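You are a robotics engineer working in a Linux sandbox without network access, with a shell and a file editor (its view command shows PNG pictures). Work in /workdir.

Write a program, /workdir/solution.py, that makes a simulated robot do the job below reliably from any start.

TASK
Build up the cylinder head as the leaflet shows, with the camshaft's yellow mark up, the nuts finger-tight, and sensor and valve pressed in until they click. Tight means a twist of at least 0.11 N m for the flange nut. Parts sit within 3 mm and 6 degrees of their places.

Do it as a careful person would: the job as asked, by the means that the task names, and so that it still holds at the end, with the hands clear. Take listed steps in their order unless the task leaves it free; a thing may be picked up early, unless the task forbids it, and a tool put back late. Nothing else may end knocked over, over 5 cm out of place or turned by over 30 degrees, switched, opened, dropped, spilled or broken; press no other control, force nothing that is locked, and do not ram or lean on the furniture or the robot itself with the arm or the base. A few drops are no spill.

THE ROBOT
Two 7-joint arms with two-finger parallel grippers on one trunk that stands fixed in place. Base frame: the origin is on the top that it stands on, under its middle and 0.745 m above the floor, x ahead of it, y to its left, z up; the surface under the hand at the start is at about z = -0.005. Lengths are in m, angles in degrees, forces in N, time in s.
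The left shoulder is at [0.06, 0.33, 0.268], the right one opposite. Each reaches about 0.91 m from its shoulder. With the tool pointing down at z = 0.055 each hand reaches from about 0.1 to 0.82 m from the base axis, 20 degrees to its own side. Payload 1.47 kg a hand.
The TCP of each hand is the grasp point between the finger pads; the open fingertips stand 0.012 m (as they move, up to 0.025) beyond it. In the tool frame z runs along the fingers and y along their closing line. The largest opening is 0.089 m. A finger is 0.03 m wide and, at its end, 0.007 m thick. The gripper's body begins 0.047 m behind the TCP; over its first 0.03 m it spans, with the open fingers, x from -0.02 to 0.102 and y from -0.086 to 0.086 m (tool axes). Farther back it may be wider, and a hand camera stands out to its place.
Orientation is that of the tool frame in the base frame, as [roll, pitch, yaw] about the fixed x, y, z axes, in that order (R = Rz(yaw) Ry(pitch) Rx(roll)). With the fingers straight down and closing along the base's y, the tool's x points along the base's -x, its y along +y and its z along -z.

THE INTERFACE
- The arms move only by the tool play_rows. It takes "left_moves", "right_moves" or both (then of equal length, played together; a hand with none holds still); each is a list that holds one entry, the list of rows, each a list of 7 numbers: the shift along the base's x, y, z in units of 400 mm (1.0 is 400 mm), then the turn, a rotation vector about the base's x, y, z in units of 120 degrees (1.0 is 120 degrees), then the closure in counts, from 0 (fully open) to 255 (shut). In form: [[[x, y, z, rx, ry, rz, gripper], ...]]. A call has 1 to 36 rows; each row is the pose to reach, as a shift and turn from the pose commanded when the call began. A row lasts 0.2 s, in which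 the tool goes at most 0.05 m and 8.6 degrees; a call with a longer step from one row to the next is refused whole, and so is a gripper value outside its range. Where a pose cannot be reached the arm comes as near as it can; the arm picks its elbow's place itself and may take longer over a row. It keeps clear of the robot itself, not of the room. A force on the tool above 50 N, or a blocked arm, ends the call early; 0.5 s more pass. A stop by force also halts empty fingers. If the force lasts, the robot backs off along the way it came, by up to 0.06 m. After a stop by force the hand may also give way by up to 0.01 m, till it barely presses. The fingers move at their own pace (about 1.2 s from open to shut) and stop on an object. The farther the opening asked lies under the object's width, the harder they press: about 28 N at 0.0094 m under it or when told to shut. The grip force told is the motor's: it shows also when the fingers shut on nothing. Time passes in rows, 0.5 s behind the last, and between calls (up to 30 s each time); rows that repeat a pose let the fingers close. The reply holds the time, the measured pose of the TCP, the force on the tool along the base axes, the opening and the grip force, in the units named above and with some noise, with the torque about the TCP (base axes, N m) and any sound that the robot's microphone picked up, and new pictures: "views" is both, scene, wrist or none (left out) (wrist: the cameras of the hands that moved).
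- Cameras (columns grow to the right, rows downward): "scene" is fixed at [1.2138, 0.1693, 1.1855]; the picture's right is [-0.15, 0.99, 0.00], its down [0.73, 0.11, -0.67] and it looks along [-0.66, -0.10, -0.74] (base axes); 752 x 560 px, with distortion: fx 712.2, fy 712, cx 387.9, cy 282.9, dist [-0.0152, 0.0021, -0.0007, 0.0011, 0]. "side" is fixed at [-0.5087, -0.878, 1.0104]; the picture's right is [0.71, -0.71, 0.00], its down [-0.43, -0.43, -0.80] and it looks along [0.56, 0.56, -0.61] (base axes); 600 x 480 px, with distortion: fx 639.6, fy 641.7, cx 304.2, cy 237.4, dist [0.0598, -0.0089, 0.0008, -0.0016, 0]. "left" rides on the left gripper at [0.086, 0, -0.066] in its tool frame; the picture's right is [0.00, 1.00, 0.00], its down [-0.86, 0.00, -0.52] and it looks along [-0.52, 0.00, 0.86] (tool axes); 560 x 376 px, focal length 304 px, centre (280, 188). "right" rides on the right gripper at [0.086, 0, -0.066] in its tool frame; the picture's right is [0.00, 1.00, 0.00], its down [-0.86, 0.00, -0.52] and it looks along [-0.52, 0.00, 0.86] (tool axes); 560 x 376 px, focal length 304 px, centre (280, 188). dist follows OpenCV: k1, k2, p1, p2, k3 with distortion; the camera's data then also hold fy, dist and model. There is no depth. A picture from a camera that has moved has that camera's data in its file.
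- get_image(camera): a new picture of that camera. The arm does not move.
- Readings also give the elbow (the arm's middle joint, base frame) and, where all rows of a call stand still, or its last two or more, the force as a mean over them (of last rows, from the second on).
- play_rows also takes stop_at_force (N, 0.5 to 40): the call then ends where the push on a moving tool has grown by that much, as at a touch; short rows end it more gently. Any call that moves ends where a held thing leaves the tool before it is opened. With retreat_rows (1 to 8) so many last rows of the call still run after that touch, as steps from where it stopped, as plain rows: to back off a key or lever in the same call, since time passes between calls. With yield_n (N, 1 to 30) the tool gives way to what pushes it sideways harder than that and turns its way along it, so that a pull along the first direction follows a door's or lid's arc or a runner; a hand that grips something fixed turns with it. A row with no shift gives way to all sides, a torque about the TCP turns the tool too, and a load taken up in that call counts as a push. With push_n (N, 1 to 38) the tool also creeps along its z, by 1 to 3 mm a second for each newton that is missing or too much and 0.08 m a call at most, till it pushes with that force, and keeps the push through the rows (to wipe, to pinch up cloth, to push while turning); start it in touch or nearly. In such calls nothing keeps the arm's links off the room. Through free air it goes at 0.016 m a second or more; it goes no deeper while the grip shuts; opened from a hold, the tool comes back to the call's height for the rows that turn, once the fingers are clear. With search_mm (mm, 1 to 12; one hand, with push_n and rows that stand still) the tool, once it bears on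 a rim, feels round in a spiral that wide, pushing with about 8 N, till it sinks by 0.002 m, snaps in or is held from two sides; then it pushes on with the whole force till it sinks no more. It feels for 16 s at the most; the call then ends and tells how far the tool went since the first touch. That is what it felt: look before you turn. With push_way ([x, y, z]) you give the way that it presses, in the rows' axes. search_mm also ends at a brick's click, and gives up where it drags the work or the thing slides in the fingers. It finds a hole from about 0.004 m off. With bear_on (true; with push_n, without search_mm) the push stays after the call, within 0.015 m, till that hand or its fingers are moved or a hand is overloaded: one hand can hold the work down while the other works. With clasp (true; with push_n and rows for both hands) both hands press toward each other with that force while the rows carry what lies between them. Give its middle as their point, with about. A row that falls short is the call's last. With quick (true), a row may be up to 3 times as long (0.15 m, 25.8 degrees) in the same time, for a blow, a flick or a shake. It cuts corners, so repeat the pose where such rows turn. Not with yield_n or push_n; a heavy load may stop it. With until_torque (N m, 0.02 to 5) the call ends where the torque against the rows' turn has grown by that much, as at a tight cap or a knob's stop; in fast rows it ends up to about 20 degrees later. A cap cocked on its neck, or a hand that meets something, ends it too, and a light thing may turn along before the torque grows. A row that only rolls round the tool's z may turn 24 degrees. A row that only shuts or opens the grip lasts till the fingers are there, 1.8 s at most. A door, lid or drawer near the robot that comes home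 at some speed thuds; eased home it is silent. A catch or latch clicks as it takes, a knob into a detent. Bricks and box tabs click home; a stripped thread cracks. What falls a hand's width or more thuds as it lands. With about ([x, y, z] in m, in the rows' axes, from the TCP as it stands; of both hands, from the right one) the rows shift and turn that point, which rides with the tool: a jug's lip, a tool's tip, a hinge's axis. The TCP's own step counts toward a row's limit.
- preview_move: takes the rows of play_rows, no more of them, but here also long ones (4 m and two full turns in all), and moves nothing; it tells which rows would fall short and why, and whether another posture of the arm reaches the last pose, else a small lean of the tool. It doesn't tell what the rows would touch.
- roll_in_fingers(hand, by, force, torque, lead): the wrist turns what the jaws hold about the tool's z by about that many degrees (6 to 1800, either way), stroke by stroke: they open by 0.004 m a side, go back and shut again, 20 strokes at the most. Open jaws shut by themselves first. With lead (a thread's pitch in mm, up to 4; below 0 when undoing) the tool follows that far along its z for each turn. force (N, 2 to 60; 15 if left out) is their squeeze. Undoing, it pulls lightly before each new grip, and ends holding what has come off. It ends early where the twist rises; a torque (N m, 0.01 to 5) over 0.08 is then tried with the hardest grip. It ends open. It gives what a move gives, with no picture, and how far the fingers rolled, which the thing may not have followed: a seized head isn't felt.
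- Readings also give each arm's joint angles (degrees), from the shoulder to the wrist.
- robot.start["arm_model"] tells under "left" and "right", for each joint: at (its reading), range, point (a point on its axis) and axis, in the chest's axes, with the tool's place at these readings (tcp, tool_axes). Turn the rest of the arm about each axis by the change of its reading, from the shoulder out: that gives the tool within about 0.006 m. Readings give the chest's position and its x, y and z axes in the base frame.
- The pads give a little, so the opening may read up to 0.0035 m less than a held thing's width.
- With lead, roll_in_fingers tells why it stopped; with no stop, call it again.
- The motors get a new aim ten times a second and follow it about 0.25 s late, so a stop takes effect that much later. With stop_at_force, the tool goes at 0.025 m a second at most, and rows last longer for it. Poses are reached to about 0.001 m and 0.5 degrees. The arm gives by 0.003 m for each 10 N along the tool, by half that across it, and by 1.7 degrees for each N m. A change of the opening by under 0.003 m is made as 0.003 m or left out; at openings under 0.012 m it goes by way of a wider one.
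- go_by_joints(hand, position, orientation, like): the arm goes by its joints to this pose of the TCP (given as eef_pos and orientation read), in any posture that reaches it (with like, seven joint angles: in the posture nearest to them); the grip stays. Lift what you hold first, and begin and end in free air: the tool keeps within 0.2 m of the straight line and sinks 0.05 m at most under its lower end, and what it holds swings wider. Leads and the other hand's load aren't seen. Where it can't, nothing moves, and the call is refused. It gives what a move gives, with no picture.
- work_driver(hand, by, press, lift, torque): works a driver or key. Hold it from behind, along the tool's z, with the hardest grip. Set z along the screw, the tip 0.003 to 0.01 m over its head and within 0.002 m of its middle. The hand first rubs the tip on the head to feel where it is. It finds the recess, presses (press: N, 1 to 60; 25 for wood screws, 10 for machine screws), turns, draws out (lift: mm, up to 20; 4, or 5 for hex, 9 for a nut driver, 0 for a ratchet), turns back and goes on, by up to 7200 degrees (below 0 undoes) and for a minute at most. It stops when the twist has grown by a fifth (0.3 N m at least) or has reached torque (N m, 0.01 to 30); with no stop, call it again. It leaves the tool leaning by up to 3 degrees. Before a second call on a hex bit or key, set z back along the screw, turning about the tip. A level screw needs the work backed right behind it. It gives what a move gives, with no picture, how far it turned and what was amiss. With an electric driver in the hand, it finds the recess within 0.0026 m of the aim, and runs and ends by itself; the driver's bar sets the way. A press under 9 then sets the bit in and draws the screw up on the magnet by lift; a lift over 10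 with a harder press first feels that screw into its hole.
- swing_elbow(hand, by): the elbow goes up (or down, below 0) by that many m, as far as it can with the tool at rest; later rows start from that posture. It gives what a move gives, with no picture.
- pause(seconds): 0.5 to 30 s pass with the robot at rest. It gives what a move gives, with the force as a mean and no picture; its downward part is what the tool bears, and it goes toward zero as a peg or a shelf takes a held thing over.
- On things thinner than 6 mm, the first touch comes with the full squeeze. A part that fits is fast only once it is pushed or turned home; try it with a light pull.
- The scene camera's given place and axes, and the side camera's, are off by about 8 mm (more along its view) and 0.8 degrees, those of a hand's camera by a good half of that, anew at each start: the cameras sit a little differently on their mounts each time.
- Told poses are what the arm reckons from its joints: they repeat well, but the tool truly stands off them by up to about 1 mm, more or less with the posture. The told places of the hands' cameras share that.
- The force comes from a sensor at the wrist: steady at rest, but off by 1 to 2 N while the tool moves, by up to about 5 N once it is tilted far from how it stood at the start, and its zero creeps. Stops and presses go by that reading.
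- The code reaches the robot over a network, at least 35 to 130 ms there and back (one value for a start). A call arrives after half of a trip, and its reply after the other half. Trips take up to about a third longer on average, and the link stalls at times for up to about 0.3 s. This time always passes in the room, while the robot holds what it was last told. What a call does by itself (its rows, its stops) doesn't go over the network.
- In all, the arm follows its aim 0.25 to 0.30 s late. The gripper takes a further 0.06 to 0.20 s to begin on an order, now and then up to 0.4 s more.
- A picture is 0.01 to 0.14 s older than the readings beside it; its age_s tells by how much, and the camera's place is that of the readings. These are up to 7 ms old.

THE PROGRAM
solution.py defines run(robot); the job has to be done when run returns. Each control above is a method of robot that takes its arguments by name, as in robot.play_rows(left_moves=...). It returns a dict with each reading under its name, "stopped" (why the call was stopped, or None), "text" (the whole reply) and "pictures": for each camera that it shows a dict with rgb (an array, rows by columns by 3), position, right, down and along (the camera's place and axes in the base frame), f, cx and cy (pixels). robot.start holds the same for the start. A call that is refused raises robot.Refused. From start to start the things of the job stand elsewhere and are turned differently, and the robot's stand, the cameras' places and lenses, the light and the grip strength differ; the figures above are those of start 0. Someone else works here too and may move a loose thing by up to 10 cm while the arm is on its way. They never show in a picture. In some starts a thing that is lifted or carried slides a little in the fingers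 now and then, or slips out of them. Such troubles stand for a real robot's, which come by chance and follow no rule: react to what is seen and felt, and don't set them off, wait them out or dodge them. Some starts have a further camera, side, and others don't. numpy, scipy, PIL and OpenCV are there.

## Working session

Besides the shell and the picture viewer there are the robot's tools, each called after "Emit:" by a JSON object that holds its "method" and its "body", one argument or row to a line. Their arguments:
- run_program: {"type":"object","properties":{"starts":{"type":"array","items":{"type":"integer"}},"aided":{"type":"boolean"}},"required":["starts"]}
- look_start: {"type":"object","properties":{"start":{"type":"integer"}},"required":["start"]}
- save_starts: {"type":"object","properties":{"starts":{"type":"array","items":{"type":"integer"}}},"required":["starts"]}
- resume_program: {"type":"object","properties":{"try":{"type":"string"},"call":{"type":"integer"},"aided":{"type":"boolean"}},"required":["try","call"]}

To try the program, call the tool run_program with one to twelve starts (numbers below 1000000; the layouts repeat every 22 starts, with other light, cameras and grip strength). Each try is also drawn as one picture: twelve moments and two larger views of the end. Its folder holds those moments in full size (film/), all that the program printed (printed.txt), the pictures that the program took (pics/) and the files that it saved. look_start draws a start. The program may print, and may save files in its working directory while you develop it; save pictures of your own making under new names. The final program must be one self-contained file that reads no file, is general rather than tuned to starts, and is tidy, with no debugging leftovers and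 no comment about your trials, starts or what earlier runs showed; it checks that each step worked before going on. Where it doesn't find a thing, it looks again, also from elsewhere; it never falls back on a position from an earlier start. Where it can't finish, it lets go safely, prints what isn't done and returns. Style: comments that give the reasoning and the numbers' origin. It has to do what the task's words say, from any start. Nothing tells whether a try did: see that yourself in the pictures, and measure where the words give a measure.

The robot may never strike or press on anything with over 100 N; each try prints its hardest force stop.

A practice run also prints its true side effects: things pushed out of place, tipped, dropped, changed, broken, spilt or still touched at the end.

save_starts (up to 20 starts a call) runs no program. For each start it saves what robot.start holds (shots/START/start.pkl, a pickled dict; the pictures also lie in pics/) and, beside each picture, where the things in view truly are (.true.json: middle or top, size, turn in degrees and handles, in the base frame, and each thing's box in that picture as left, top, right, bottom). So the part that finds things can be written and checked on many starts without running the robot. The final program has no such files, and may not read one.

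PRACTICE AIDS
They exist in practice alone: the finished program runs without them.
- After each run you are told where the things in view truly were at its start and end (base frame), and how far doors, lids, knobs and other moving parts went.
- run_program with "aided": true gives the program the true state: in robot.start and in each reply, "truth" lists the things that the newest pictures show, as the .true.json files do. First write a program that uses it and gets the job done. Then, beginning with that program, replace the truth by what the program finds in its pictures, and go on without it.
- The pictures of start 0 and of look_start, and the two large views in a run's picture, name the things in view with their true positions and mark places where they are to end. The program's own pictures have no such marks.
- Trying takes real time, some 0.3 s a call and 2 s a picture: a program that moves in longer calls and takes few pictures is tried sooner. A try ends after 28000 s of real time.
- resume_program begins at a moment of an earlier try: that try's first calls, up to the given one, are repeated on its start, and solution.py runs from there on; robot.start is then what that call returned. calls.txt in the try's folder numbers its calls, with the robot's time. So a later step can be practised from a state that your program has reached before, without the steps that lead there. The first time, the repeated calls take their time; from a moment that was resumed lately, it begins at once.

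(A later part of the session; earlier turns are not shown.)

View /workdir/v/m.png

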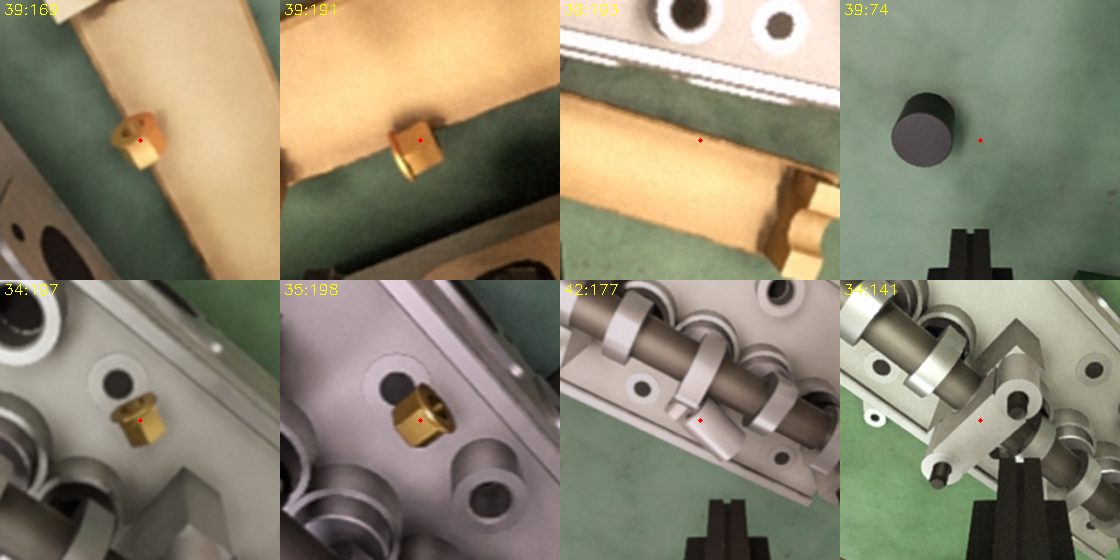

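```bash
cd /workdir; wc -l src/*.py; cat src/70_job.py
```

```text
   171 src/10_basics.py
   190 src/20_shapes.py
   158 src/25_hand.py
   173 src/30_vision.py
    79 src/35_fit.py
   140 src/40_find.py
   158 src/45_parts.py
   268 src/50_move.py
   140 src/60_grasps.py
   581 src/70_job.py
  2058 total
# ---------------------------------------------------------------------------- the job

# The leaflet's steps: each kind of part, and where its origin comes to lie in the head's frame.
LEAFLET = ([(INLET, (0, y, 12.5)) for y in INLET_BORES]
           + [(EXHAUST, (0, y, 12.5)) for y in EXHAUST_BORES]
           + [(CAMSHAFT, (0, 0, 41.5))]
           + [(CAP, (0, y, 55)) for y in BEARINGS]
           + [(NUT, (x, y, 74)) for x, y in STUDS]
           + [(SENSOR, (*SENSOR_BOSS, 29.1)), (VALVE, (*VALVE_BOSS, 34.3))])
# How far above its place a part meets the rim or stud, and how far it is at most once past it.
ENTRY = {INLET: (14.5, 7), EXHAUST: (14.5, 7), CAMSHAFT: (15, 3.5), CAP: (36, 6), NUT: (10, 9.2),
         VALVE: (17.4, 15), SENSOR: (18, 15.5)}


class Job:
    """The bench as far as it is known, and the work on it."""

    def __init__(self, robot):
        left, right = self.hands = Hand(robot, 'left'), Hand(robot, 'right')
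        left.other, right.other = right, left
        self.at_work = None
        self.head, self.seats, self.loose, self.fitted = None, [], [], []
        self.mistaken, self.barred, self.picked_at, self.as_it_was = [], [], None, None
        # Until the bench has been seen, anything up to the height of a bottle may stand anywhere.
        self.room = Room(0, np.full(BENCH.shape, 0.27))
        self.chance = np.random.default_rng(0)
        self.setbacks = 0

    # ---- what is where

    @property
    def floor(self):
        return self.head.at[2] - DECK * MM

    def things(self, without=None):
        return [thing for thing in (self.head, FEET, *self.loose, *self.fitted) if thing is not without]

    def map_room(self, without=None):
        """room has all that may be in the way; firm leaves out low clutter, whose outline is vague."""
        things = self.things(without)
        if self.missing()[CAMSHAFT] and not any(hand.load for hand in self.hands):
            # A camshaft that has gone missing may lie across the head and stick out from it.
            things.append(Thing(Shape([(box(250, 350), 0, 125)]), self.head.T))
        self.room, self.firm = (Room(self.floor, self.floor + np.maximum(clutter, self.leaflet), things)
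                                for clutter in (self.clutter, self.clutter * self.tall))

    def missing(self):
        return (Counter(seat.shape for seat in self.seats)
                - Counter(part.shape for part in self.loose + self.fitted))

    def use(self, hand):
        if self.at_work is hand.other:
            self.park(hand.other)
        self.at_work = hand

    def park(self, hand):
        """Pointing back over the aisle, an arm turns its shoulder's bulge away from the work."""
        hand.travel(hand.outstretched(155 * hand.arm.outward, 0.38), self.room)
        hand.resting, self.at_work = hand.joints, None

    def tour(self, hand, poses):
        """Pictures from those of the poses that the hand can get to."""
        self.use(hand)
        hand.open(0)
        views = []
        for T in poses:
            with contextlib.suppress(Failed):
                hand.travel(T, self.room)
                views.append(hand.look())
        return views

    def overview(self, hand):
        """Round the arm's own foot, then straight down on its side. On the left a second bench adjoins."""
        side, foot = hand.arm.outward, hand.arm.shoulder * [1, 1, 0]
        spots = np.array([(12, 6, 0), (24, 8, 0), (58, 10, 0), (38, 33, 0), (62, 33, 0), (58, 56, 0),
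                          (34, 56, 0)] + [(40, 82, 0), (15, 76, 0)] * bool(side > 0)) * [0.01, 0.01 * side, 0]
        return self.tour(hand, [looking_at(foot + placed(spin(UP, yaw), 0.09 * X), 0.47, yaw, 0)
                                for yaw in side * np.array([80, 15, -45])]
                         + [looking_at(spot, 0.46, heading(spot - foot), 31) for spot in spots])

    def round_the_head(self, hand):
        """Down along the head's walls, then at its deck from unlike angles, to calibrate on."""
        side = hand.arm.outward
        return self.tour(hand, [
            self.head.T @ looking_at((x, side * y, -0.01), 0.21, side * yaw, tilt)
            for x, y, yaw, tilt in ((0.06, 0.09, 0, 10), (0, 0.17, 80, 5), (-0.06, 0.09, -170, 10),
                                    (0, 0.09, -90, 0), (0, 0.09, -20, -15), (0, 0.09, 50, 55))])

    def survey(self):
        """Looks over the whole bench for the parts that are still to be fitted."""
        views = [view for hand in self.hands for view in self.overview(hand)]
        if not self.seats:
            for hand in self.hands:
                hand.camera.mount = np.zeros(6)
            head = find_head(views)
            if calibrate(views, head).total() < 12:
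                raise Failed('the cylinder head was not found')
            self.head = head
            self.map_clutter(views)
        views += [view for hand in self.hands[::-1] for view in self.round_the_head(hand)]
        if not self.seats:
            holes = calibrate(views, head)
            if min(holes[hand.camera] for hand in self.hands) < 10:
                raise Failed("the hands' cameras do not agree on where the head is")
            lying = spin(UP, 180) @ spin(X, 90)
            self.seats = [Thing(kind, head.T @ pose(np.multiply(place, MM))
                                @ (lying if kind is CAMSHAFT else pose())) for kind, place in LEAFLET]
        self.map_clutter(views)
        self.spot_parts(views, (-0.04, -0.74), (0.78, 0.96))

    def map_clutter(self, views):
        learn_colours(views, self.head)
        self.clutter, self.bench = carve(views, self.head, self.floor)
        self.clutter[grown(BENCH.cover([c for part in self.fitted for c in part.clouds()]), 10)] = 0
        for part in self.loose:
            self.single_out(part)
        self.leaflet = leaflet_in(self.clutter)
        self.clutter[self.leaflet > 0] = 0
        # Glossy things lose up to 10 mm of their outline to the bench that they mirror.
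        high = self.clutter * (self.clutter > 0.09)
        self.clutter = np.maximum(self.clutter, cv2.dilate(high, disc(4)))
        self.tall = grown(high > 0, 12)
        self.map_room()

    def single_out(self, part):
        """Takes a part out of the clutter, since its shape is known."""
        self.clutter[grown(BENCH.cover(part.clouds()), 5) & (self.clutter < 0.09)] = 0

    def guesses(self, views, low, high):
        """Evidence and pose for missing parts on the bench or the deck, the most promising first."""
        fixtures, wanted = [self.head, STAND, *self.fitted], self.missing()
        # A part may lie across the head's rails, which are only 5 mm high.
        deck, *others = [cloud for thing in self.things() for cloud in thing.clouds()
                         if cloud[:, 2].max() > self.floor + 0.006]
        deck, taken = BENCH.cover([deck]), BENCH.cover(others)
        levels = [(self.floor, deck | ~self.bench | (self.clutter * self.tall + self.leaflet > 0.045))]
        guesses = []
        for z, off_level in levels + [(self.head.at[2], ~deck)] * (self.picked_at is not None):
            if wanted[CAMSHAFT]:
                guesses += [(100 * share, shaft) for share, shaft in
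                            guess_camshaft(views, Grid(cell=0.003), z, fixtures) if share > 0.35]
            guesses += guess_parts(wanted, views, Grid(low, high), z, fixtures, taken | off_level)
        guesses.sort(key=lambda guess: -guess[0] / 3**sum(map(guess[1].is_like, self.mistaken)))
        return [guess for guess in guesses if guess[0] > 0.05]

    def spot_parts(self, views, low, high):
        """Adds to the loose parts those missing ones that the views show.

        What lies in an unusual way, or is sought after a setback, has to stand a close look.
        """
        found, rejected = np.zeros(BENCH.shape, bool), []
        for evidence, guess in self.guesses(views, low, high):
            if (not self.missing()[guess.shape] or found[BENCH.cover(guess.clouds())].mean() > 0.25
                    or any(map(guess.is_like, rejected))):
                continue
            part = copy.copy(guess)
            evident = part.shape is CAMSHAFT or (evidence > 0.7 and lies_right(part) and not self.setbacks)
            if evident or (len(rejected) < 4 and self.inspect(part)):
                self.loose.append(part)
                self.single_out(part)
                found |= BENCH.cover(part.clouds())
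            elif len(rejected) < 4:
                rejected.append(guess)
        self.mistaken += rejected
        self.map_room()
        if self.missing() and self.as_it_was:
            self.spot_on_head()

    def portraits(self):
        """The whole head from four sides, always from the same places."""
        self.map_room()
        return self.tour(self.hands[0], [
            self.head.T @ looking_at((0, y, 0.03), 0.28, yaw, -5) @ pose(-0.05 * X)
            for y, yaw in ((0.09, 0), (-0.09, 0), (-0.09, 180), (0.09, 180))])

    def spot_on_head(self):
        """Among the bores and studs a fallen part may lie in any way, so it is found by the change."""
        views, count = self.as_it_was
        place, score = changed_place(views, self.portraits(), self.head, self.fitted[count:])
        views = self.close_ups(place) if score > 0.2 else []
        found = [tumbled(kind, place, views, self.things())
                 for kind in self.missing() if views and kind is not CAMSHAFT]
        best = max(found, key=lambda each: each.evidence, default=None)
        if best and best.share > 0.34:
            self.loose.append(best.part)
            self.map_room()

    def look_around(self, place, poses):
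        """Pictures of a place, three if they can be had. Near a column, the hand leans in from outside."""
        def remoteness(hand):
            return length(hand.arm.shoulder - place) - 0.1 * (hand is self.at_work)

        self.map_room()
        away = min(((place - hand.arm.shoulder * share)[:2] for hand in self.hands for share in (0, 1)),
                   key=length)
        views = []
        for hand, lean in itertools.product(sorted(self.hands, key=remoteness), (0, 20, 35)):
            if len(views) < 3:
                views += self.tour(hand, pose(place) @ spin(UP, heading(away)) @ spin(Y, lean) @ poses)
        return views

    def close_ups(self, place):
        return self.look_around(place, [looking_at((0, 0, 0), 0.17, yaw, 0) @ pose(-0.015 * X)
                                        for yaw in (-135, -45, 45, 135)])

    def inspect(self, part):
        """Looks at a part from all round to learn how it lies; returns whether it is there at all."""
        views = self.close_ups(part.at)
        return bool(views) and recognise(part, views, self.things(part), thorough=True) > 0.34

    def search(self, place):
        """Looks for a part that went missing near a place."""
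        views = self.look_around(place * [1, 1, 0], [looking_at(spot, 0.36, 0, 20)
                                                     for spot in level(ring(0.09, corners=4), 0)])
        self.spot_parts(views, place[:2] - 0.25, place[:2] + 0.25)

    # ---- choosing how to reach

    def crowding(self, option):
        """The cost of how near the hand comes to things; infinite where it would meet one."""
        shell = skin(round(option.opening, 3), 0.004)
        points = placed(option.T, shell)
        # Only the fingers may come really close.
        firm = self.firm.from_things(points) - 0.003 * (shell[:, 2] < -0.02)
        barred = any(length((T - option.T)[:3, 3]) < 0.015 and abs(T[:, 1] @ option.T[:, 1]) > 0.93
                     for T in self.barred)
        if barred or firm.min() < 0.5 * MM or points[:, 2].min() < self.floor + 1.5 * MM:
            return np.inf
        return (3 * np.maximum(1 - firm / 0.006, 0)
                + np.maximum(1 - self.room.from_things(points) / 0.004, 0)).sum()

    def choices(self, options, hands, part=None, load=None):
        """Yields the hands and options that will do, best first, weighing no more than it must.

        The options take up a part, or bring a load, or are for the empty hand.
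        After a setback, chance is mixed in, so that the same choice is not made over and over.
        """
        def costs(hand, option):
            far = max(length((option.T[:3, 3] - hand.arm.shoulder)[:2]) - 0.5, 0)
            yield (option.cost + 300 * far + 25 * (hand.other is self.at_work)
                   + self.chance.uniform(0, 40 * self.setbacks))
            yield self.crowding(option)
            hand = hand.holding(part.seen_from(option.T) if part else load)
            yield hand.posture(option.T, self.room)[1]
            yield np.inf if hand.stance(option.T, self.room) is None else 0

        queue = [(0, number, costs(*choice), choice)
                 for number, choice in enumerate(itertools.product(hands, options))]
        while queue and queue[0][0] < np.inf:
            cost, number, rest, choice = heapq.heappop(queue)
            more = next(rest, None)
            if more is None:
                yield choice
            else:
                heapq.heappush(queue, (cost + more, number, rest, choice))

    def way_into(self, seat, hand, load, width):
        """The best tool pose that has a load in its seat, or None."""
        turns = np.arange(-180, 180, 180 if seat.shape is CAP else 15)
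        tools = [seat.T @ spin(UP, angle) @ inverse(load.T) for angle in turns]
        # Where the hand cannot lean enough to get the mark up, it gets it as near as it can.
        options = [Option(T, width + 0.007, 20 * abs(angle) * (seat.shape is CAMSHAFT))
                   for T, angle in zip(tools, turns) if abs(T[2, 1]) < 0.75 and T[2, 2] < 0]
        return next((option.T for _, option in self.choices(options, [hand], load=load)), None)

    def way_to_fit(self, parts, seat):
        """A part, hand and grasp that get a part straight into the seat, or None."""
        for part in parts:
            self.map_room(without=part)
            for hand, grasp in itertools.islice(self.choices(fitting_grasps(part), self.hands, part), 12):
                if self.way_into(seat, hand, part.seen_from(grasp.T), grasp.width) is not None:
                    return part, hand, grasp
        return None

    def free_spots(self, hand, seat):
        """Places on the bench with room around them, in easy reach and near the seat, best first."""
        spots = np.mgrid[0.19:0.6:0.04, -0.56:0.57:0.04, 0:1].reshape(3, -1).T + self.floor * UP
        spots = spots[~grown(~self.bench, 35)[BENCH.index(spots)]]
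        own, other = (length((spots - each.arm.shoulder)[:, :2]) for each in (hand, hand.other))
        costs = (100 * length(spots - seat.at) - 3000 * self.room.from_things(spots)
                 + 200 * abs(own - 0.4) + 1000 * np.maximum(0.3 - np.minimum(own, other), 0))
        return spots[costs.argsort()]

    def ways_down(self, part, hand, grasp, seat, turn_over):
        """Yields tool poses that lay a part down on a free spot, once it is held by a grasp."""
        load = part.seen_from(grasp.T)
        held = placed(load.T, part.shape.corners[::5])
        tools = [spin(UP, yaw) @ T
                 for T in layings(part, grasp, turn_over) for yaw in range(0, 360, 30)]
        for spot in self.free_spots(hand, seat) if tools else ():
            # With some chance in it, a part is not laid the same awkward way time after time.
            options = [Option(T, grasp.width + 0.012, self.chance.uniform(0, 40))
                       for T in pose(spot) @ np.array(tools)
                       if self.room.from_things(placed(T, held)).min() > 0.02
                       and self.bench[BENCH.index(placed(T, held))].all()
                       and distance_to(placed(T, held), *TRUNK).min() > 0.09]
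            for _, option in itertools.islice(self.choices(options, [hand], load=load), 3):
                yield option.T

    # ---- handling

    def hover(self, hand, T):
        """Brings the hand over a pose, in the posture that it will need down there."""
        self.map_room()
        self.use(hand)
        if length((hand.T - T)[:2, 3]) > 0.003 or degrees_apart(hand.T, T) > 3:
            stance = hand.stance(T, self.room, 0.03 if hand.load else HOVER)
            hand.travel(raised(T, HOVER), self.room, stance)

    def reach_down(self, hand, T):
        if hand.lower(T, 0.005) > 0.002:
            hand.move(raised(hand.T, HOVER))
            raise Failed('something is in the way of the hand')
        hand.move(T)

    def pick(self, part, hand, grasp):
        """Looks at a part from close by, grips it as it then lies, and lifts it."""
        hand.open(grasp.opening)
        self.hover(hand, grasp.T)
        self.reach_down(hand, raised(grasp.T, HOVER))
        grip = inverse(part.T) @ grasp.T
        if recognise(part, [hand.look()], self.things(part)) < (0.28 if self.setbacks else 0.36):
            self.forget(part, f'the {part.shape.name} is not where it was seen')
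        T = part.T @ grip
        self.map_room(without=part)
        if degrees_apart(T, grasp.T) > 45 or self.crowding(grasp._replace(T=T)) == np.inf:
            raise Failed(f'the {part.shape.name} lies otherwise than it seemed')
        hand.move(raised(T, HOVER))
        # Should the fingers come down on something, this grasp is not tried again.
        self.barred.append(T)
        self.reach_down(hand, T)
        self.barred.pop()
        hand.open(0)
        if part.shape is CAMSHAFT and grasp.width > 0.03:
            self.square_up(hand, T, part)
        if not -0.003 < hand.gap - grasp.width < (0.002 if is_round(part) else 0.005):
            self.let_go(hand, grasp.opening)
            self.forget(part, f'the fingers did not meet the {part.shape.name} as expected')
        self.loose.remove(part)
        hand.load, self.picked_at = Thing(part.shape, inverse(grip)), hand.T
        hand.move(raised(hand.T, 0.04), 0.012)
        self.check_load(hand)

    def forget(self, part, why):
        self.loose.remove(part)
        self.mistaken.append(part)
        raise Lost(why, part.at)

    def square_up(self, hand, T, shaft):
        """Rolls the grip about the camshaft until both lobes bear.

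        The jaws then close to 30.4 mm; each degree off, to either side, adds 0.18 mm.
        """
        angle, way = 0, 1
        for _ in range(5):
            gap = hand.gap
            if not 0.03055 < gap < 0.035:
                break
            angle += way * min((gap - 0.0303) / (0.18 * MM), 7)
            hand.open(0.038)
            hand.move(shaft.T @ spin(UP, angle) @ inverse(shaft.T) @ T)
            hand.open(0)
            way *= 1 if hand.gap < gap else -1

    def check_load(self, hand):
        """A slide of 3 mm is made up for by feel, and so is a turn that moves the ends by as much."""
        part, (x, y, z) = hand.held, hand.T[:3, :3].T
        twists = np.r_[np.c_[[3 * x, y, 3 * z], np.zeros((3, 3))] * MM,
                       freedom(turns=[(y, 2 if part.shape is CAMSHAFT else 5)])]
        if fit(part, [hand.look()], twists)[0] < 0.33:
            raise Failed(f'the {part.shape.name} has shifted in the fingers')

    def let_go(self, hand, opening):
        hand.open(opening)
        # The part is down, whether or not the hand gets all the way up just now.
        with contextlib.suppress(Failed):
            hand.move(raised(hand.T, HOVER), 0.015)

    def lay_down(self, hand, T):
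        self.hover(hand, T)
        hand.lower(raised(T, 0.006), 0.005)
        # A cap that has swung round in the jaws touches down up to 33 mm early.
        if hand.lower(T, 0.002) > 0.035:
            hand.move(raised(hand.T, HOVER))
            raise Failed('the place to lay the part down is not free')
        part = Thing(hand.load.shape, T @ hand.load.T)
        self.loose.insert(0, part)
        self.let_go(hand, hand.gap + 0.008)
        if part.shape is not CAMSHAFT:
            height = placed(part.T, part.shape.corners)[:, 2].min() - self.floor
            part.T = raised(part.T, -height * (height < 0.015))
            if not self.inspect(part):
                self.forget(part, f'the {part.shape.name} did not stay where it was laid')

    def shift(self, parts, seat):
        """Moves one of the parts to where it can be taken better, turning it over if need be."""
        for turn_over, part in itertools.product((True, False), parts):
            if turn_over and lies_right(part):
                continue
            self.map_room(without=part)
            options = handling_grasps(part, heading(self.head.T[:, 0]), self.chance)
            options = [grasp for grasp in options if layings(part, grasp, turn_over)]
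            for hand, grasp in self.choices(options, self.hands, part):
                best = None
                for T in itertools.islice(self.ways_down(part, hand, grasp, seat, turn_over), 24):
                    laid = Thing(part.shape, T @ inverse(grasp.T) @ part.T)
                    good = self.way_to_fit([laid], seat)
                    best = T if good or best is None else best
                    if good or not fitting_grasps(laid):
                        break
                if best is not None:
                    self.pick(part, hand, grasp)
                    return self.lay_down(hand, best)
        raise Failed(f'no {seat.shape.name} can be gripped')

    def fetch(self, seat):
        """Takes a part for the seat in hand, and returns that hand."""
        if not any(part.shape is seat.shape for part in self.loose):
            self.survey()
        for _ in range(5):
            parts = [part for part in self.loose if part.shape is seat.shape]
            if not parts:
                raise Failed(f'no {seat.shape.name} was found')
            # One that has fallen on the head comes first, or it would be in the way of the others.
            parts = [part for part in parts if part.at[2] > self.head.at[2]] or parts
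            way = self.way_to_fit(parts, seat)
            if way:
                self.pick(*way)
                return way[1]
            self.shift(parts, seat)
        raise Failed(f'the {seat.shape.name} would not lie as it must')

    # ---- fitting

    def bring(self, seat, hand):
        """Takes the load to its seat and lowers it past the rim or onto the stud."""
        T = self.way_into(seat, hand, hand.load, hand.gap)
        if T is None:
            raise Failed('the place cannot be reached with this grip')
        self.hover(hand, T)
        self.check_load(hand)
        rim, past = np.multiply(ENTRY[seat.shape], MM)
        self.reach_down(hand, raised(T, rim + 0.007))
        if hand.lower(raised(T, -0.002), 0.002) - 0.002 > past:
            felt = hand.feel(hand.T, push_n=7, search_mm=4, push_way=[0, 0, -1])
            # A nut sinks too little to tell by its height, but the stud's tip holds it all round.
            if (hand.T - T)[2, 3] > past + 0.002 * (seat.shape is NUT and 'two sides' in felt):
                hand.move(raised(hand.T, HOVER), 0.015)
                raise Failed(f'the {seat.shape.name} did not go in')
        return T

    def tighten(self, hand, T):
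        """Centres a nut on the stud's tip and leans on it with 2 N so that it catches; then runs it down."""
        # The tip has drawn the hand aside. Once lifted, it springs back and must be sent there again.
        for centred in [raised(hand.T, 0.002)] * 2:
            hand.move(centred)
        hand.press(4, 0.006)
        hand.feel(raised(hand.T, -0.0007))
        hand.load, touched = None, hand.T
        for _ in range(7):
            # M8 has a lead of 1.25 mm; the torque is well over the 0.11 N m that is asked.
            hand.call('roll_in_fingers', hand=hand.side, by=1000, lead=1.25, torque=0.2)
            tight = 'rose to the torque' in hand.reply['text']
            if tight or hand.gap < 0.012 or (hand.T - T)[2, 3] < -0.003:
                break
        # From the stud's tip to the cap it is 8 mm.
        seated = tight and (touched - hand.T)[2, 3] > 0.005
        self.let_go(hand, hand.gap)
        if not seated:
            raise Lost('the nut did not run down tight', T[:3, 3])

    def click_home(self, seat):
        """Presses on a plug's top with shut fingers: in the grip it would slide before it clicks."""
        top = seat.at + seat.shape.corners[:, 2].max() * UP
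        options = [Option(pose(top) @ pointing_down(yaw, tilt) @ pose(-fingertip(0) * UP), 0, 9 * abs(tilt))
                   for yaw in range(0, 360, 15) for tilt in (0, 8, -8)]
        self.map_room(without=seat)
        hand, option = next(self.choices(options, self.hands), (None, None))
        if not hand:
            raise Failed(f'the top of the {seat.shape.name} cannot be reached')
        hand.open(0)
        self.hover(hand, option.T)
        self.reach_down(hand, raised(option.T, 0.020))
        hand.lower(raised(option.T, -0.005), 0.002)
        # A push fit takes up to 35 N. Until it clicks, it stands 3 mm proud.
        clicked = hand.press(41, (hand.T - option.T)[2, 3] + 0.005)
        above = (hand.T - option.T)[2, 3]
        hand.move(raised(hand.T, HOVER))
        if above < -0.004:
            self.fitted.remove(seat)
            raise Lost(f'the {seat.shape.name} is not in its boss', seat.at)
        if not clicked and above > 0.0015:
            raise Failed(f'the {seat.shape.name} did not click')

    def check_camshaft(self, seat):
        """Looks at the sprocket's inner face, where the yellow mark runs from the shaft to the teeth."""
        poses = [self.head.T @ looking_at((0, 0.17, 0.05), 0.16, yaw, -5) for yaw in (-90, -60, -120)]
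        views = next(filter(None, (self.tour(self.hands[0], [T]) for T in poses)), None)
        if not views:
            raise Failed('the yellow mark cannot be looked at')
        shaft, angles = Thing(CAMSHAFT, seat.T), np.arange(-60, 61)
        share = fit(shaft, views, freedom(0.005), self.things(seat))[0]
        face = placed(shaft.T @ spin(UP, angles), np.array([(0, r, 194) for r in range(19, 24)]) * MM)
        yellow = (views[0].sample(views[0].project(face)) - views[0].camera.grey)[..., 2].mean(1) > 0.5
        off = np.median(angles[yellow]) if yellow.any() else 0
        if share < 0.36 or length(shaft.at - seat.at) > 0.003 or not yellow.any() or abs(off) > 5:
            self.fitted.remove(seat)
            self.loose.append(Thing(CAMSHAFT, shaft.T @ spin(UP, off)))
            raise Failed('the camshaft does not lie in its bearings with the mark up')

    def put_back(self):
        """Lays down what a failed attempt has left in a hand, so that it is gripped afresh."""
        for hand in self.hands:
            if hand.load:
                self.map_room()
                part, grasp = Thing(hand.load.shape, self.picked_at @ hand.load.T), self.picked_at
                spots = self.ways_down(part, hand, Option(grasp, 0, 0, hand.gap), part, False)
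                unmoved = length((hand.T - grasp)[:2, 3]) < 0.003 and self.setbacks < 6
                self.lay_down(hand, grasp if unmoved else next(spots, grasp))

    def install(self, seat):
        self.put_back()
        if not self.as_it_was or self.seats[self.as_it_was[1]].shape is not seat.shape:
            self.as_it_was = self.portraits(), len(self.fitted)
        clicked = False
        if seat not in self.fitted:
            hand = self.fetch(seat)
            T = self.bring(seat, hand)
            if seat.shape is NUT:
                self.tighten(hand, T)
            else:
                # A plug stands by itself only once its sealing ring is in; the grip holds 25 N.
                clicked = hand.press(*((24, (hand.T - T)[2, 3] - 0.003) if seat.shape in PLUGS else (2, 0.002)))
                self.let_go(hand, hand.gap + 0.007)
            self.fitted.append(seat)
            self.map_room()
        if seat.shape in PLUGS and not clicked:
            self.click_home(seat)
        elif seat.shape is CAMSHAFT:
            self.check_camshaft(seat)

    def persist(self, step, *arguments, attempts=16):
        """Tries a step until it works; returns whether it did."""
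        lost, self.barred = None, []
        for self.setbacks in range(attempts):
            try:
                if lost is not None:
                    self.search(lost)
                step(*arguments)
                return True
            except (Failed, self.hands[0].robot.Refused) as trouble:
                print(f'Setback: {trouble.args[0]}.')
                lost = trouble.args[1] if isinstance(trouble, Lost) else None
        return False

    def begin(self):
        for hand in self.hands:
            self.park(hand)
        self.survey()

    def finish(self):
        """Leaves the hands empty and clear. A load that has no way back is set down where it is."""
        for hand in self.hands:
            if hand.load and self.setbacks > 6:
                hand.lower(raised(hand.T, self.floor - hand.held.at[2]), 0.005)
                self.let_go(hand, hand.gap + 0.008)
        self.put_back()
        if self.at_work:
            self.park(self.at_work)


def run(robot):
    job, done = Job(robot), 0
    if job.persist(job.begin, attempts=3):
        # A later step would cover up an earlier one, so the work ends at the first that fails.
        while done < len(LEAFLET) and job.persist(job.install, job.seats[done]):
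            done += 1
    job.persist(job.finish)
    left = Counter(kind.name for kind, _ in LEAFLET[done:])
    print('Not done: ' + ', '.join(f'{count} x {name}' for name, count in left.items()) if left
          else 'The cylinder head is built up.')
```

```bash
cd /workdir; cat src/60_grasps.py src/45_parts.py
```

```text
# ---------------------------------------------------------------------------- ways to hold a part

# A tool pose that is on offer, how wide the jaws are open there, and what speaks against it.
# Costs are on the scale of Arm.strain. The width is that of the part between the jaws.
Option = namedtuple('Option', 'T opening cost width', defaults=(0, 0))


def openings(T, width, cost):
    return [Option(T, width + spare, cost + more, width) for spare, more in ((0.012, 0), (0.007, 30))]


def grasps(point, width, yaw, tilt, below, cost, aside=0.0, roll=0):
    """Options with a point between the pads and the fingers' lowest corner so far below it."""
    sine, cosine = np.sin(np.radians(abs(tilt))), np.cos(np.radians(tilt))
    # A tilted finger holds by its corner, unless its middle reaches 5 mm past the point.
    inset = np.clip((below - 0.005 * cosine) / (sine + 1e-9), below / (sine + cosine), 0.0155)
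    inside = (aside - np.sign(tilt) * (0.0155 - inset), 0,
              fingertip(width) - (below - inset * sine) / cosine)
    return openings(pose(point) @ pointing_down(yaw, tilt, roll) @ inverse(pose(inside)), width, cost)


def jaw_yaws(part, spans):
    """The tool yaws at which the jaws close along one of the level spans, each with its width."""
    spans = [(part.T[:3, :3] @ direction, width) for direction, width in spans]
    return [(heading(direction) + side, width)
            for direction, width in spans for side in (90, -90) if abs(direction[2]) < 0.2]


def lies_right(part):
    if part.shape is CAMSHAFT:
        return abs(mark_angle(part)) < 15
    return abs(part.T[2, 2] - part.shape.rests[0][2, 2]) < 0.2


def mark_angle(shaft):
    return np.degrees(angle_about(shaft.T[:3, 2], UP, shaft.T[:3, 1]))


def fitting_grasps(part):
    """The ways to take a part that leave it free to go into its place."""
    kind, found = part.shape, []
    if kind is CAMSHAFT:
        # The pads bear on the lobes at 30 and 65 mm, since on a single lobe the shaft would
        # pivot. The two are equally wide only when the fingers point along the mark.
        for side, tilt in itertools.product((1, -1), (0, 8, -8)):
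            found += grasps(placed(part.T, 0.047 * UP), 0.031, heading(side * part.T[:3, 2]), tilt,
                            0.014, 4 * abs(tilt), roll=side * mark_angle(part))
    elif kind in PLUGS and abs(part.T[2, 2]) < 0.5:
        # Taken at 45 degrees as it lies, it is held at 45 degrees when upright. The grip is
        # toward the connector, so that the fingers' other corner stays short of the boss.
        width, back = kind.spans[0][1], 0.003 if kind is VALVE else 0.007
        for tilt in (45, 35, 55):
            found += grasps(placed(part.T, back * UP), width, heading(-part.T[:3, 2]), tilt,
                            width / 2 - 0.0025, 3 * abs(tilt - 45))
    elif kind is NUT and lies_right(part):
        for yaw, width in jaw_yaws(part, kind.spans[:3]):
            found += grasps(part.at, width, yaw, 0, 0.0025, 0)
    elif lies_right(part):
        # A seated tappet stands 11.5 mm proud of its bore, so only the top 10 mm are held.
        spans = kind.spans[:1] if kind is CAP else kind.spans
        for (yaw, width), aside in itertools.product(jaw_yaws(part, spans), (0, 0.006, -0.006)):
            found += grasps(part.at + 0.010 * UP, width, yaw, 0, 0.007, 40 * bool(aside), aside)
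    return found


def handling_grasps(part, wall, chance):
    """The ways to take a part just to lay it down again. Beside a wall the jaws must close along it."""
    if part.shape is CAMSHAFT:
        # The middle journal is round, and near enough to the centre of gravity at 19 mm.
        return [grasp for side in (1, -1) for tilt in (0, 8, -8) for roll in range(-40, 41, 10)
                for grasp in grasps(placed(part.T, 0.004 * UP), 0.0228, heading(side * part.T[:3, 2]),
                                    tilt, 0.010, 3 * abs(tilt) + abs(roll), roll=roll)]
    surface, found = placed(part.T, part.shape.surface), []
    foot = np.r_[surface[:, :2].mean(0), surface[:, 2].min()]
    yaws = [wall + 15 * k for k in range(24)]
    yaws += [yaw for yaw, _ in jaw_yaws(part, part.shape.spans) if not is_round(part)]
    tilts = (0, 8, -8, 14, -14, 20, -20, 30, -30, 42, -42, 53, -53, 64)
    for yaw, tilt, aside, height in itertools.product(yaws, tilts, range(-21, 22, 3), (2, 8, 16)):
        # In a tight corner the only grasp may lie between these steps.
        tilt, aside = (tilt, aside) + chance.uniform(-1, 1, 2) * (3, 1.5) * bool(tilt)
        corner = 15.5 * np.sin(np.radians(abs(tilt)))
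        tips = (pose(foot) @ spin(UP, yaw) @ pose(np.array([aside, 0, height + corner]) * MM)
                @ pointing_down(0, tilt))
        found += pinch(part, tips, abs(tilt))
    return found


def pinch(part, tips, cost):
    """Options with the middle of the fingers' ends at a pose, if the part can be held that way."""
    def depth(points):
        return np.minimum(0.0155 - abs(points[..., 0]), -points[..., 2])

    inside = inverse(tips) @ part.T
    surface = placed(inside, part.shape.surface)
    between, firmly = (surface[depth(surface) > margin] for margin in (0, 0.002))
    # The pads must bear with their faces: their edges would squeeze the part out.
    if len(firmly) < 6 or np.ptp(between[:, 1]) > np.ptp(firmly[:, 1]) + 0.3 * MM:
        return []
    a, b = (firmly[abs(firmly[:, 1] - end(firmly[:, 1])) < 0.3 * MM].mean(0) for end in (np.min, np.max))
    width, skew = (b - a)[1], length((b - a)[::2])
    if skew > 0.45 * width:
        return []
    cost += 10000 * skew + 8000 * max(0.006 - depth(inside[:3, 3]), 0) + 40 * (width > 0.04)
    return openings(tips @ pose((0, (a + b)[1] / 2, -fingertip(width))), width, cost)


def ways_to_lie(part, tool, turn_over):
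    """How a part may be turned to be laid down: much as it lies, or a quarter turn nearer to right."""
    rests, T, lies = part.shape.rests, pose(R=part.T[:3, :3]), []
    if part.shape is CAMSHAFT:
        off = mark_angle(part)
        return [spin(X, 88) @ spin(UP, off - np.clip(off, -most, most) * turn_over)
                for most in (40, 60)]
    rest = min(rests, key=lambda rest: abs(rest - T)[2, 2])
    if turn_over:
        rest = next(other for other in rests if abs(other - rest)[2, 2] < 1.5)
    rolls = spin(UP, np.arange(0, 360, 180 if part.shape is CAP else 3))
    # A nut is too low to be held through a quarter turn, but past 48 degrees it topples by itself.
    most = turn_over * (65 if part.shape is NUT else 90)
    for turned in spin(tool[:3, 1], sorted({0, -most, most})) @ T:
        top = max(placed(turned @ rolls, rest[2:3, :3])[:, 0], key=lambda way: way[2])
        if top[2] > 0.72:
            remainder = np.arccos(min(top[2], 1)) * (part.shape is not NUT)
            lies.append(pose(R=turn(unit(np.cross(top, UP)), remainder)) @ turned)
    return lies


def layings(part, grasp, turn_over):
    """Tool poses that lay a part on the floor of their frame, once it is held by a grasp."""
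    shell, found = skin(round(grasp.width + 0.012, 3), 0.012), []
    for lie in ways_to_lie(part, grasp.T, turn_over):
        height = 0.020 if part.shape is CAMSHAFT else -placed(lie, part.shape.corners)[:, 2].min()
        T = raised(lie, height) @ inverse(part.T) @ grasp.T
        # Where the fingers reach the bench first, the part falls the last few mm.
        fall = max(0.002 - placed(T, shell)[:, 2].min(), 0)
        if fall < 0.005:
            found.append(raised(T, fall))
    return found


def best_views(thing, views, fixtures, count=3):
    """The views that show most of a thing, from nearest by."""
    points = placed(thing.T, thing.shape.corners[::7])
    worth = {}
    for view in sorted(views, key=lambda view: length(view.eye - thing.at)):
        share = view.sees(points, fixtures).mean()
        if share:
            worth[view] = share**2 / length(view.eye - thing.at)
        if len(worth) > 2 * count:
            break
    return sorted(worth, key=worth.get, reverse=True)[:count]


def is_round(part):
    """Whether a part looks the same from all sides, as it stands."""
    return part.shape in TAPPETS + PLUGS and abs(part.T[2, 2]) > 0.9


def leeway(part, shift):
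    """The twists within which a part that lies still is fitted."""
    axis, across = part.T[:3, 2], unit(np.cross(UP, part.T[:3, 2]))
    if part.shape is CAMSHAFT:
        return freedom(shift, shift, [(UP, 300 * shift), (across, 300 * shift), (axis, 12)])
    return freedom(shift, 0, [] if is_round(part) else [(UP, 30 if part.shape is NUT else 10)])


LEANING = freedom(0.003, 0.005, [(UP, 8), (X, 14), (Y, 14)])


def shading(part, view):
    """From -1 to 1, how far light and dark bear out which end of a part is which."""
    eye = placed(inverse(part.T), view.eye)
    fan = part.T @ spin(UP, heading(eye) + np.arange(-50, 51, 10))

    def light(points):
        points = placed(fan, np.multiply(points, MM))
        seen = view.sees(points.reshape(-1, 3)).mean() > 0.6
        return view.sample(view.project(points))[..., 0].mean(0) * seen

    if part.shape is VALVE:
        spigot, connector = light([(8.2, 0, -27), (7.7, 0, 25)])
        return np.clip(spigot - connector, -1, 1)
    if part.shape in TAPPETS and 0.42 < abs(unit(eye)[2]) < 0.97:
        # Seen aslant, the far wall of the recess is a band that is 0.3 or more darker than what
        # lies on either side of it. On the plain end no band is darker than 0.1.
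        end, radius = np.sign(eye[2]), part.shape.spans[0][1] / 2 / MM
        across = light([(inset - radius, 0, 13 * end) for inset in np.arange(1.4, 9, 0.25)])
        band = max(min(across[:k + 1].max(), across[k:k + 11].max()) - across[k] for k in range(len(across)))
        return end * np.clip((0.18 - band) / 0.1, -1, 1) * across.any()
    return 0


Likeness = namedtuple('Likeness', 'evidence share part')


def likeness(part, views, twists, others, favour=0.0):
    """Fits a copy of a part. Any clutter bears out a quarter of its edges; the rest is evidence."""
    part = copy.copy(part)
    share, visible = fit(part, views, twists, others)
    ends = np.mean([shading(part, view) for view in views])
    return Likeness((share + favour + 0.1 * ends - 0.25) * visible, share, part)


def recognise(part, views, others, thorough=False):
    """Fits a part anew, and also as it might lie otherwise; returns the share of edges borne out.

    Only several views from all round tell every way to lie, and whether it leans on something.
    """
    if part.shape is CAMSHAFT:
        poses = part.T @ spin(UP, np.arange(0, 360, 24))
    elif thorough:
        foot = pose([*part.at[:2], placed(part.T, part.shape.corners)[:, 2].min()])
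        poses = [foot @ spin(UP, yaw) @ rest for rest in part.shape.rests for yaw in yaws_of(part.shape, rest)]
    else:
        poses = [part.T @ spin(X if abs(part.T[2, 2]) > 0.9 else unit(part.T[2, :3] * [1, 1, 0]), 180)]
    # What is believed is given up only for what is better by more than the scatter of the fits.
    found = [likeness(each, views, leeway(each, 0.005), others, 0.04 * (each is part))
             for each in (part, *(Thing(part.shape, T) for T in poses))]
    if thorough and part.shape is not CAMSHAFT:
        for flat in heapq.nlargest(3, found, key=lambda each: each.share):
            propped = flat
            for _ in range(3):
                propped = likeness(propped.part, views, LEANING, others, -0.04)
            found += [propped] * bool(propped.part.at[2] > flat.part.at[2] + 0.002)
    _, share, best = max(found, key=lambda each: each.evidence)
    part.T = best.T
    return share


def changed_place(before, after, head, added):
    """Where on the head the pictures from all sides have changed, other than by the added parts."""
    cells = np.mgrid[-0.08:0.081:0.004, -0.2:0.201:0.004, 0:0.1:0.004]
    points, votes = placed(head.T, cells.reshape(3, -1).T), np.zeros(cells[0].size)
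    pairs = [(old, new) for old in before for new in after if length(old.eye - new.eye) < 0.005]
    for old, new in pairs:
        # The arm's pose repeats to 1 mm, so both pictures have all but the same lines of sight.
        was, now = (view.sample(view.project(points).reshape(-1, cells.shape[3], 2)).reshape(-1, 3)
                    for view in (old, new))
        change = length((now - was - np.median(now - was, 0)) * [1, 2, 1])
        votes += np.where(new.sees(points, hidden=grown(new.outline(added), 2)),
                          np.clip(change / 0.15 - 1, 0, 1), 0.4) / len(pairs)
    score = ndimage.gaussian_filter(votes.reshape(cells[0].shape)**4, 1.5, mode='constant')
    return points[score.argmax()], score.max()


def tumbled(kind, place, views, others):
    """The best likeness of a part that lies near a place, turned in any way at all."""
    twists = freedom(0.005, 0.005, [(axis, 15) for axis in (X, Y, UP)])
    parts = [Thing(kind, T) for T in pose(place, Rot.random(150, random_state=0).as_matrix())]
    for kept in (40, 12, 6, 1):
        found = heapq.nlargest(kept, (likeness(part, views, twists, others) for part in parts),
                               key=lambda each: each.evidence)
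        parts = [each.part for each in found]
    return found[0]


def yaws_of(kind, rest):
    """Turns about the vertical, close enough for a fit, in which a resting part looks different."""
    on_end = abs(rest[2, 2]) > 0.9
    return [0] if on_end and kind is not CAP else range(0, 180 if on_end else 360, 15)


def guess_camshaft(views, grid, floor, fixtures):
    """Yields evidence and pose. It lies on its cradle with its axis 39 mm up, or tipped by the sprocket."""
    mosaic = Mosaic(views, grid, floor + 0.03, fixtures)
    yaws = range(0, 180, 2)
    scores = (mosaic.matches(Thing(CAMSHAFT, spin(UP, yaw) @ spin(X, 90))) for yaw in yaws)
    for (_, best, cell), flip, (height, pitch) in itertools.product(
            peaks(scores, 7)[:2], (0, 180), ((0.039, 0), (0.020, 2))):
        shaft = Thing(CAMSHAFT, pose([*grid.point(*cell), floor + height])
                      @ spin(UP, yaws[best] + flip) @ spin(X, 90 - pitch))
        yield fit(shaft, best_views(shaft, views, fixtures), leeway(shaft, 0.006), fixtures)[0], shaft


def guess_parts(wanted, views, grid, floor, fixtures, taken):
    """Yields evidence and pose for small parts on a level surface; wanted counts each kind."""
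    low, high = (Mosaic(views, grid, floor + height, fixtures) for height in (0.011, 0.026))
    free = ~taken[BENCH.index(grid.point(*np.indices(grid.shape)))]
    few = wanted.total() < 4
    for kind, rest in ((kind, rest) for kind in wanted for rest in kind.rests):
        on_end = abs(rest[2, 2]) > 0.9
        mosaic = high if on_end and kind is not NUT else low
        yaws = yaws_of(kind, rest)
        scores = (free * mosaic.matches(Thing(kind, spin(UP, yaw) @ rest)) for yaw in yaws)
        usual = rest is kind.rests[0]
        likely = peaks(scores, 5)[:30 if usual else 10] if few else peaks(scores, 9)[:18 if usual else 4]
        for (match, best, cell), flip in itertools.product(likely, [0] if on_end else [0, 180]):
            part = Thing(kind, pose([*grid.point(*cell), floor]) @ spin(UP, yaws[best] + flip) @ rest)
            seen_in = best_views(part, views, fixtures)
            share, visible = fit(part, seen_in, leeway(part, 0.004), fixtures)
            if few:
                share = max(share, fit(copy.copy(part), seen_in, LEANING, fixtures)[0])
            # Any clutter bears out some 30 % of a shape's edges; long outlines prove more.
            size = visible / sum((1 / length(view.eye - part.at) for view in seen_in), 1e-9)
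            if taken[BENCH.cover(part.clouds())].mean() < 0.4:
                yield (share - 0.3) * np.sqrt(size) * match * (1 if usual else 0.7), part
```

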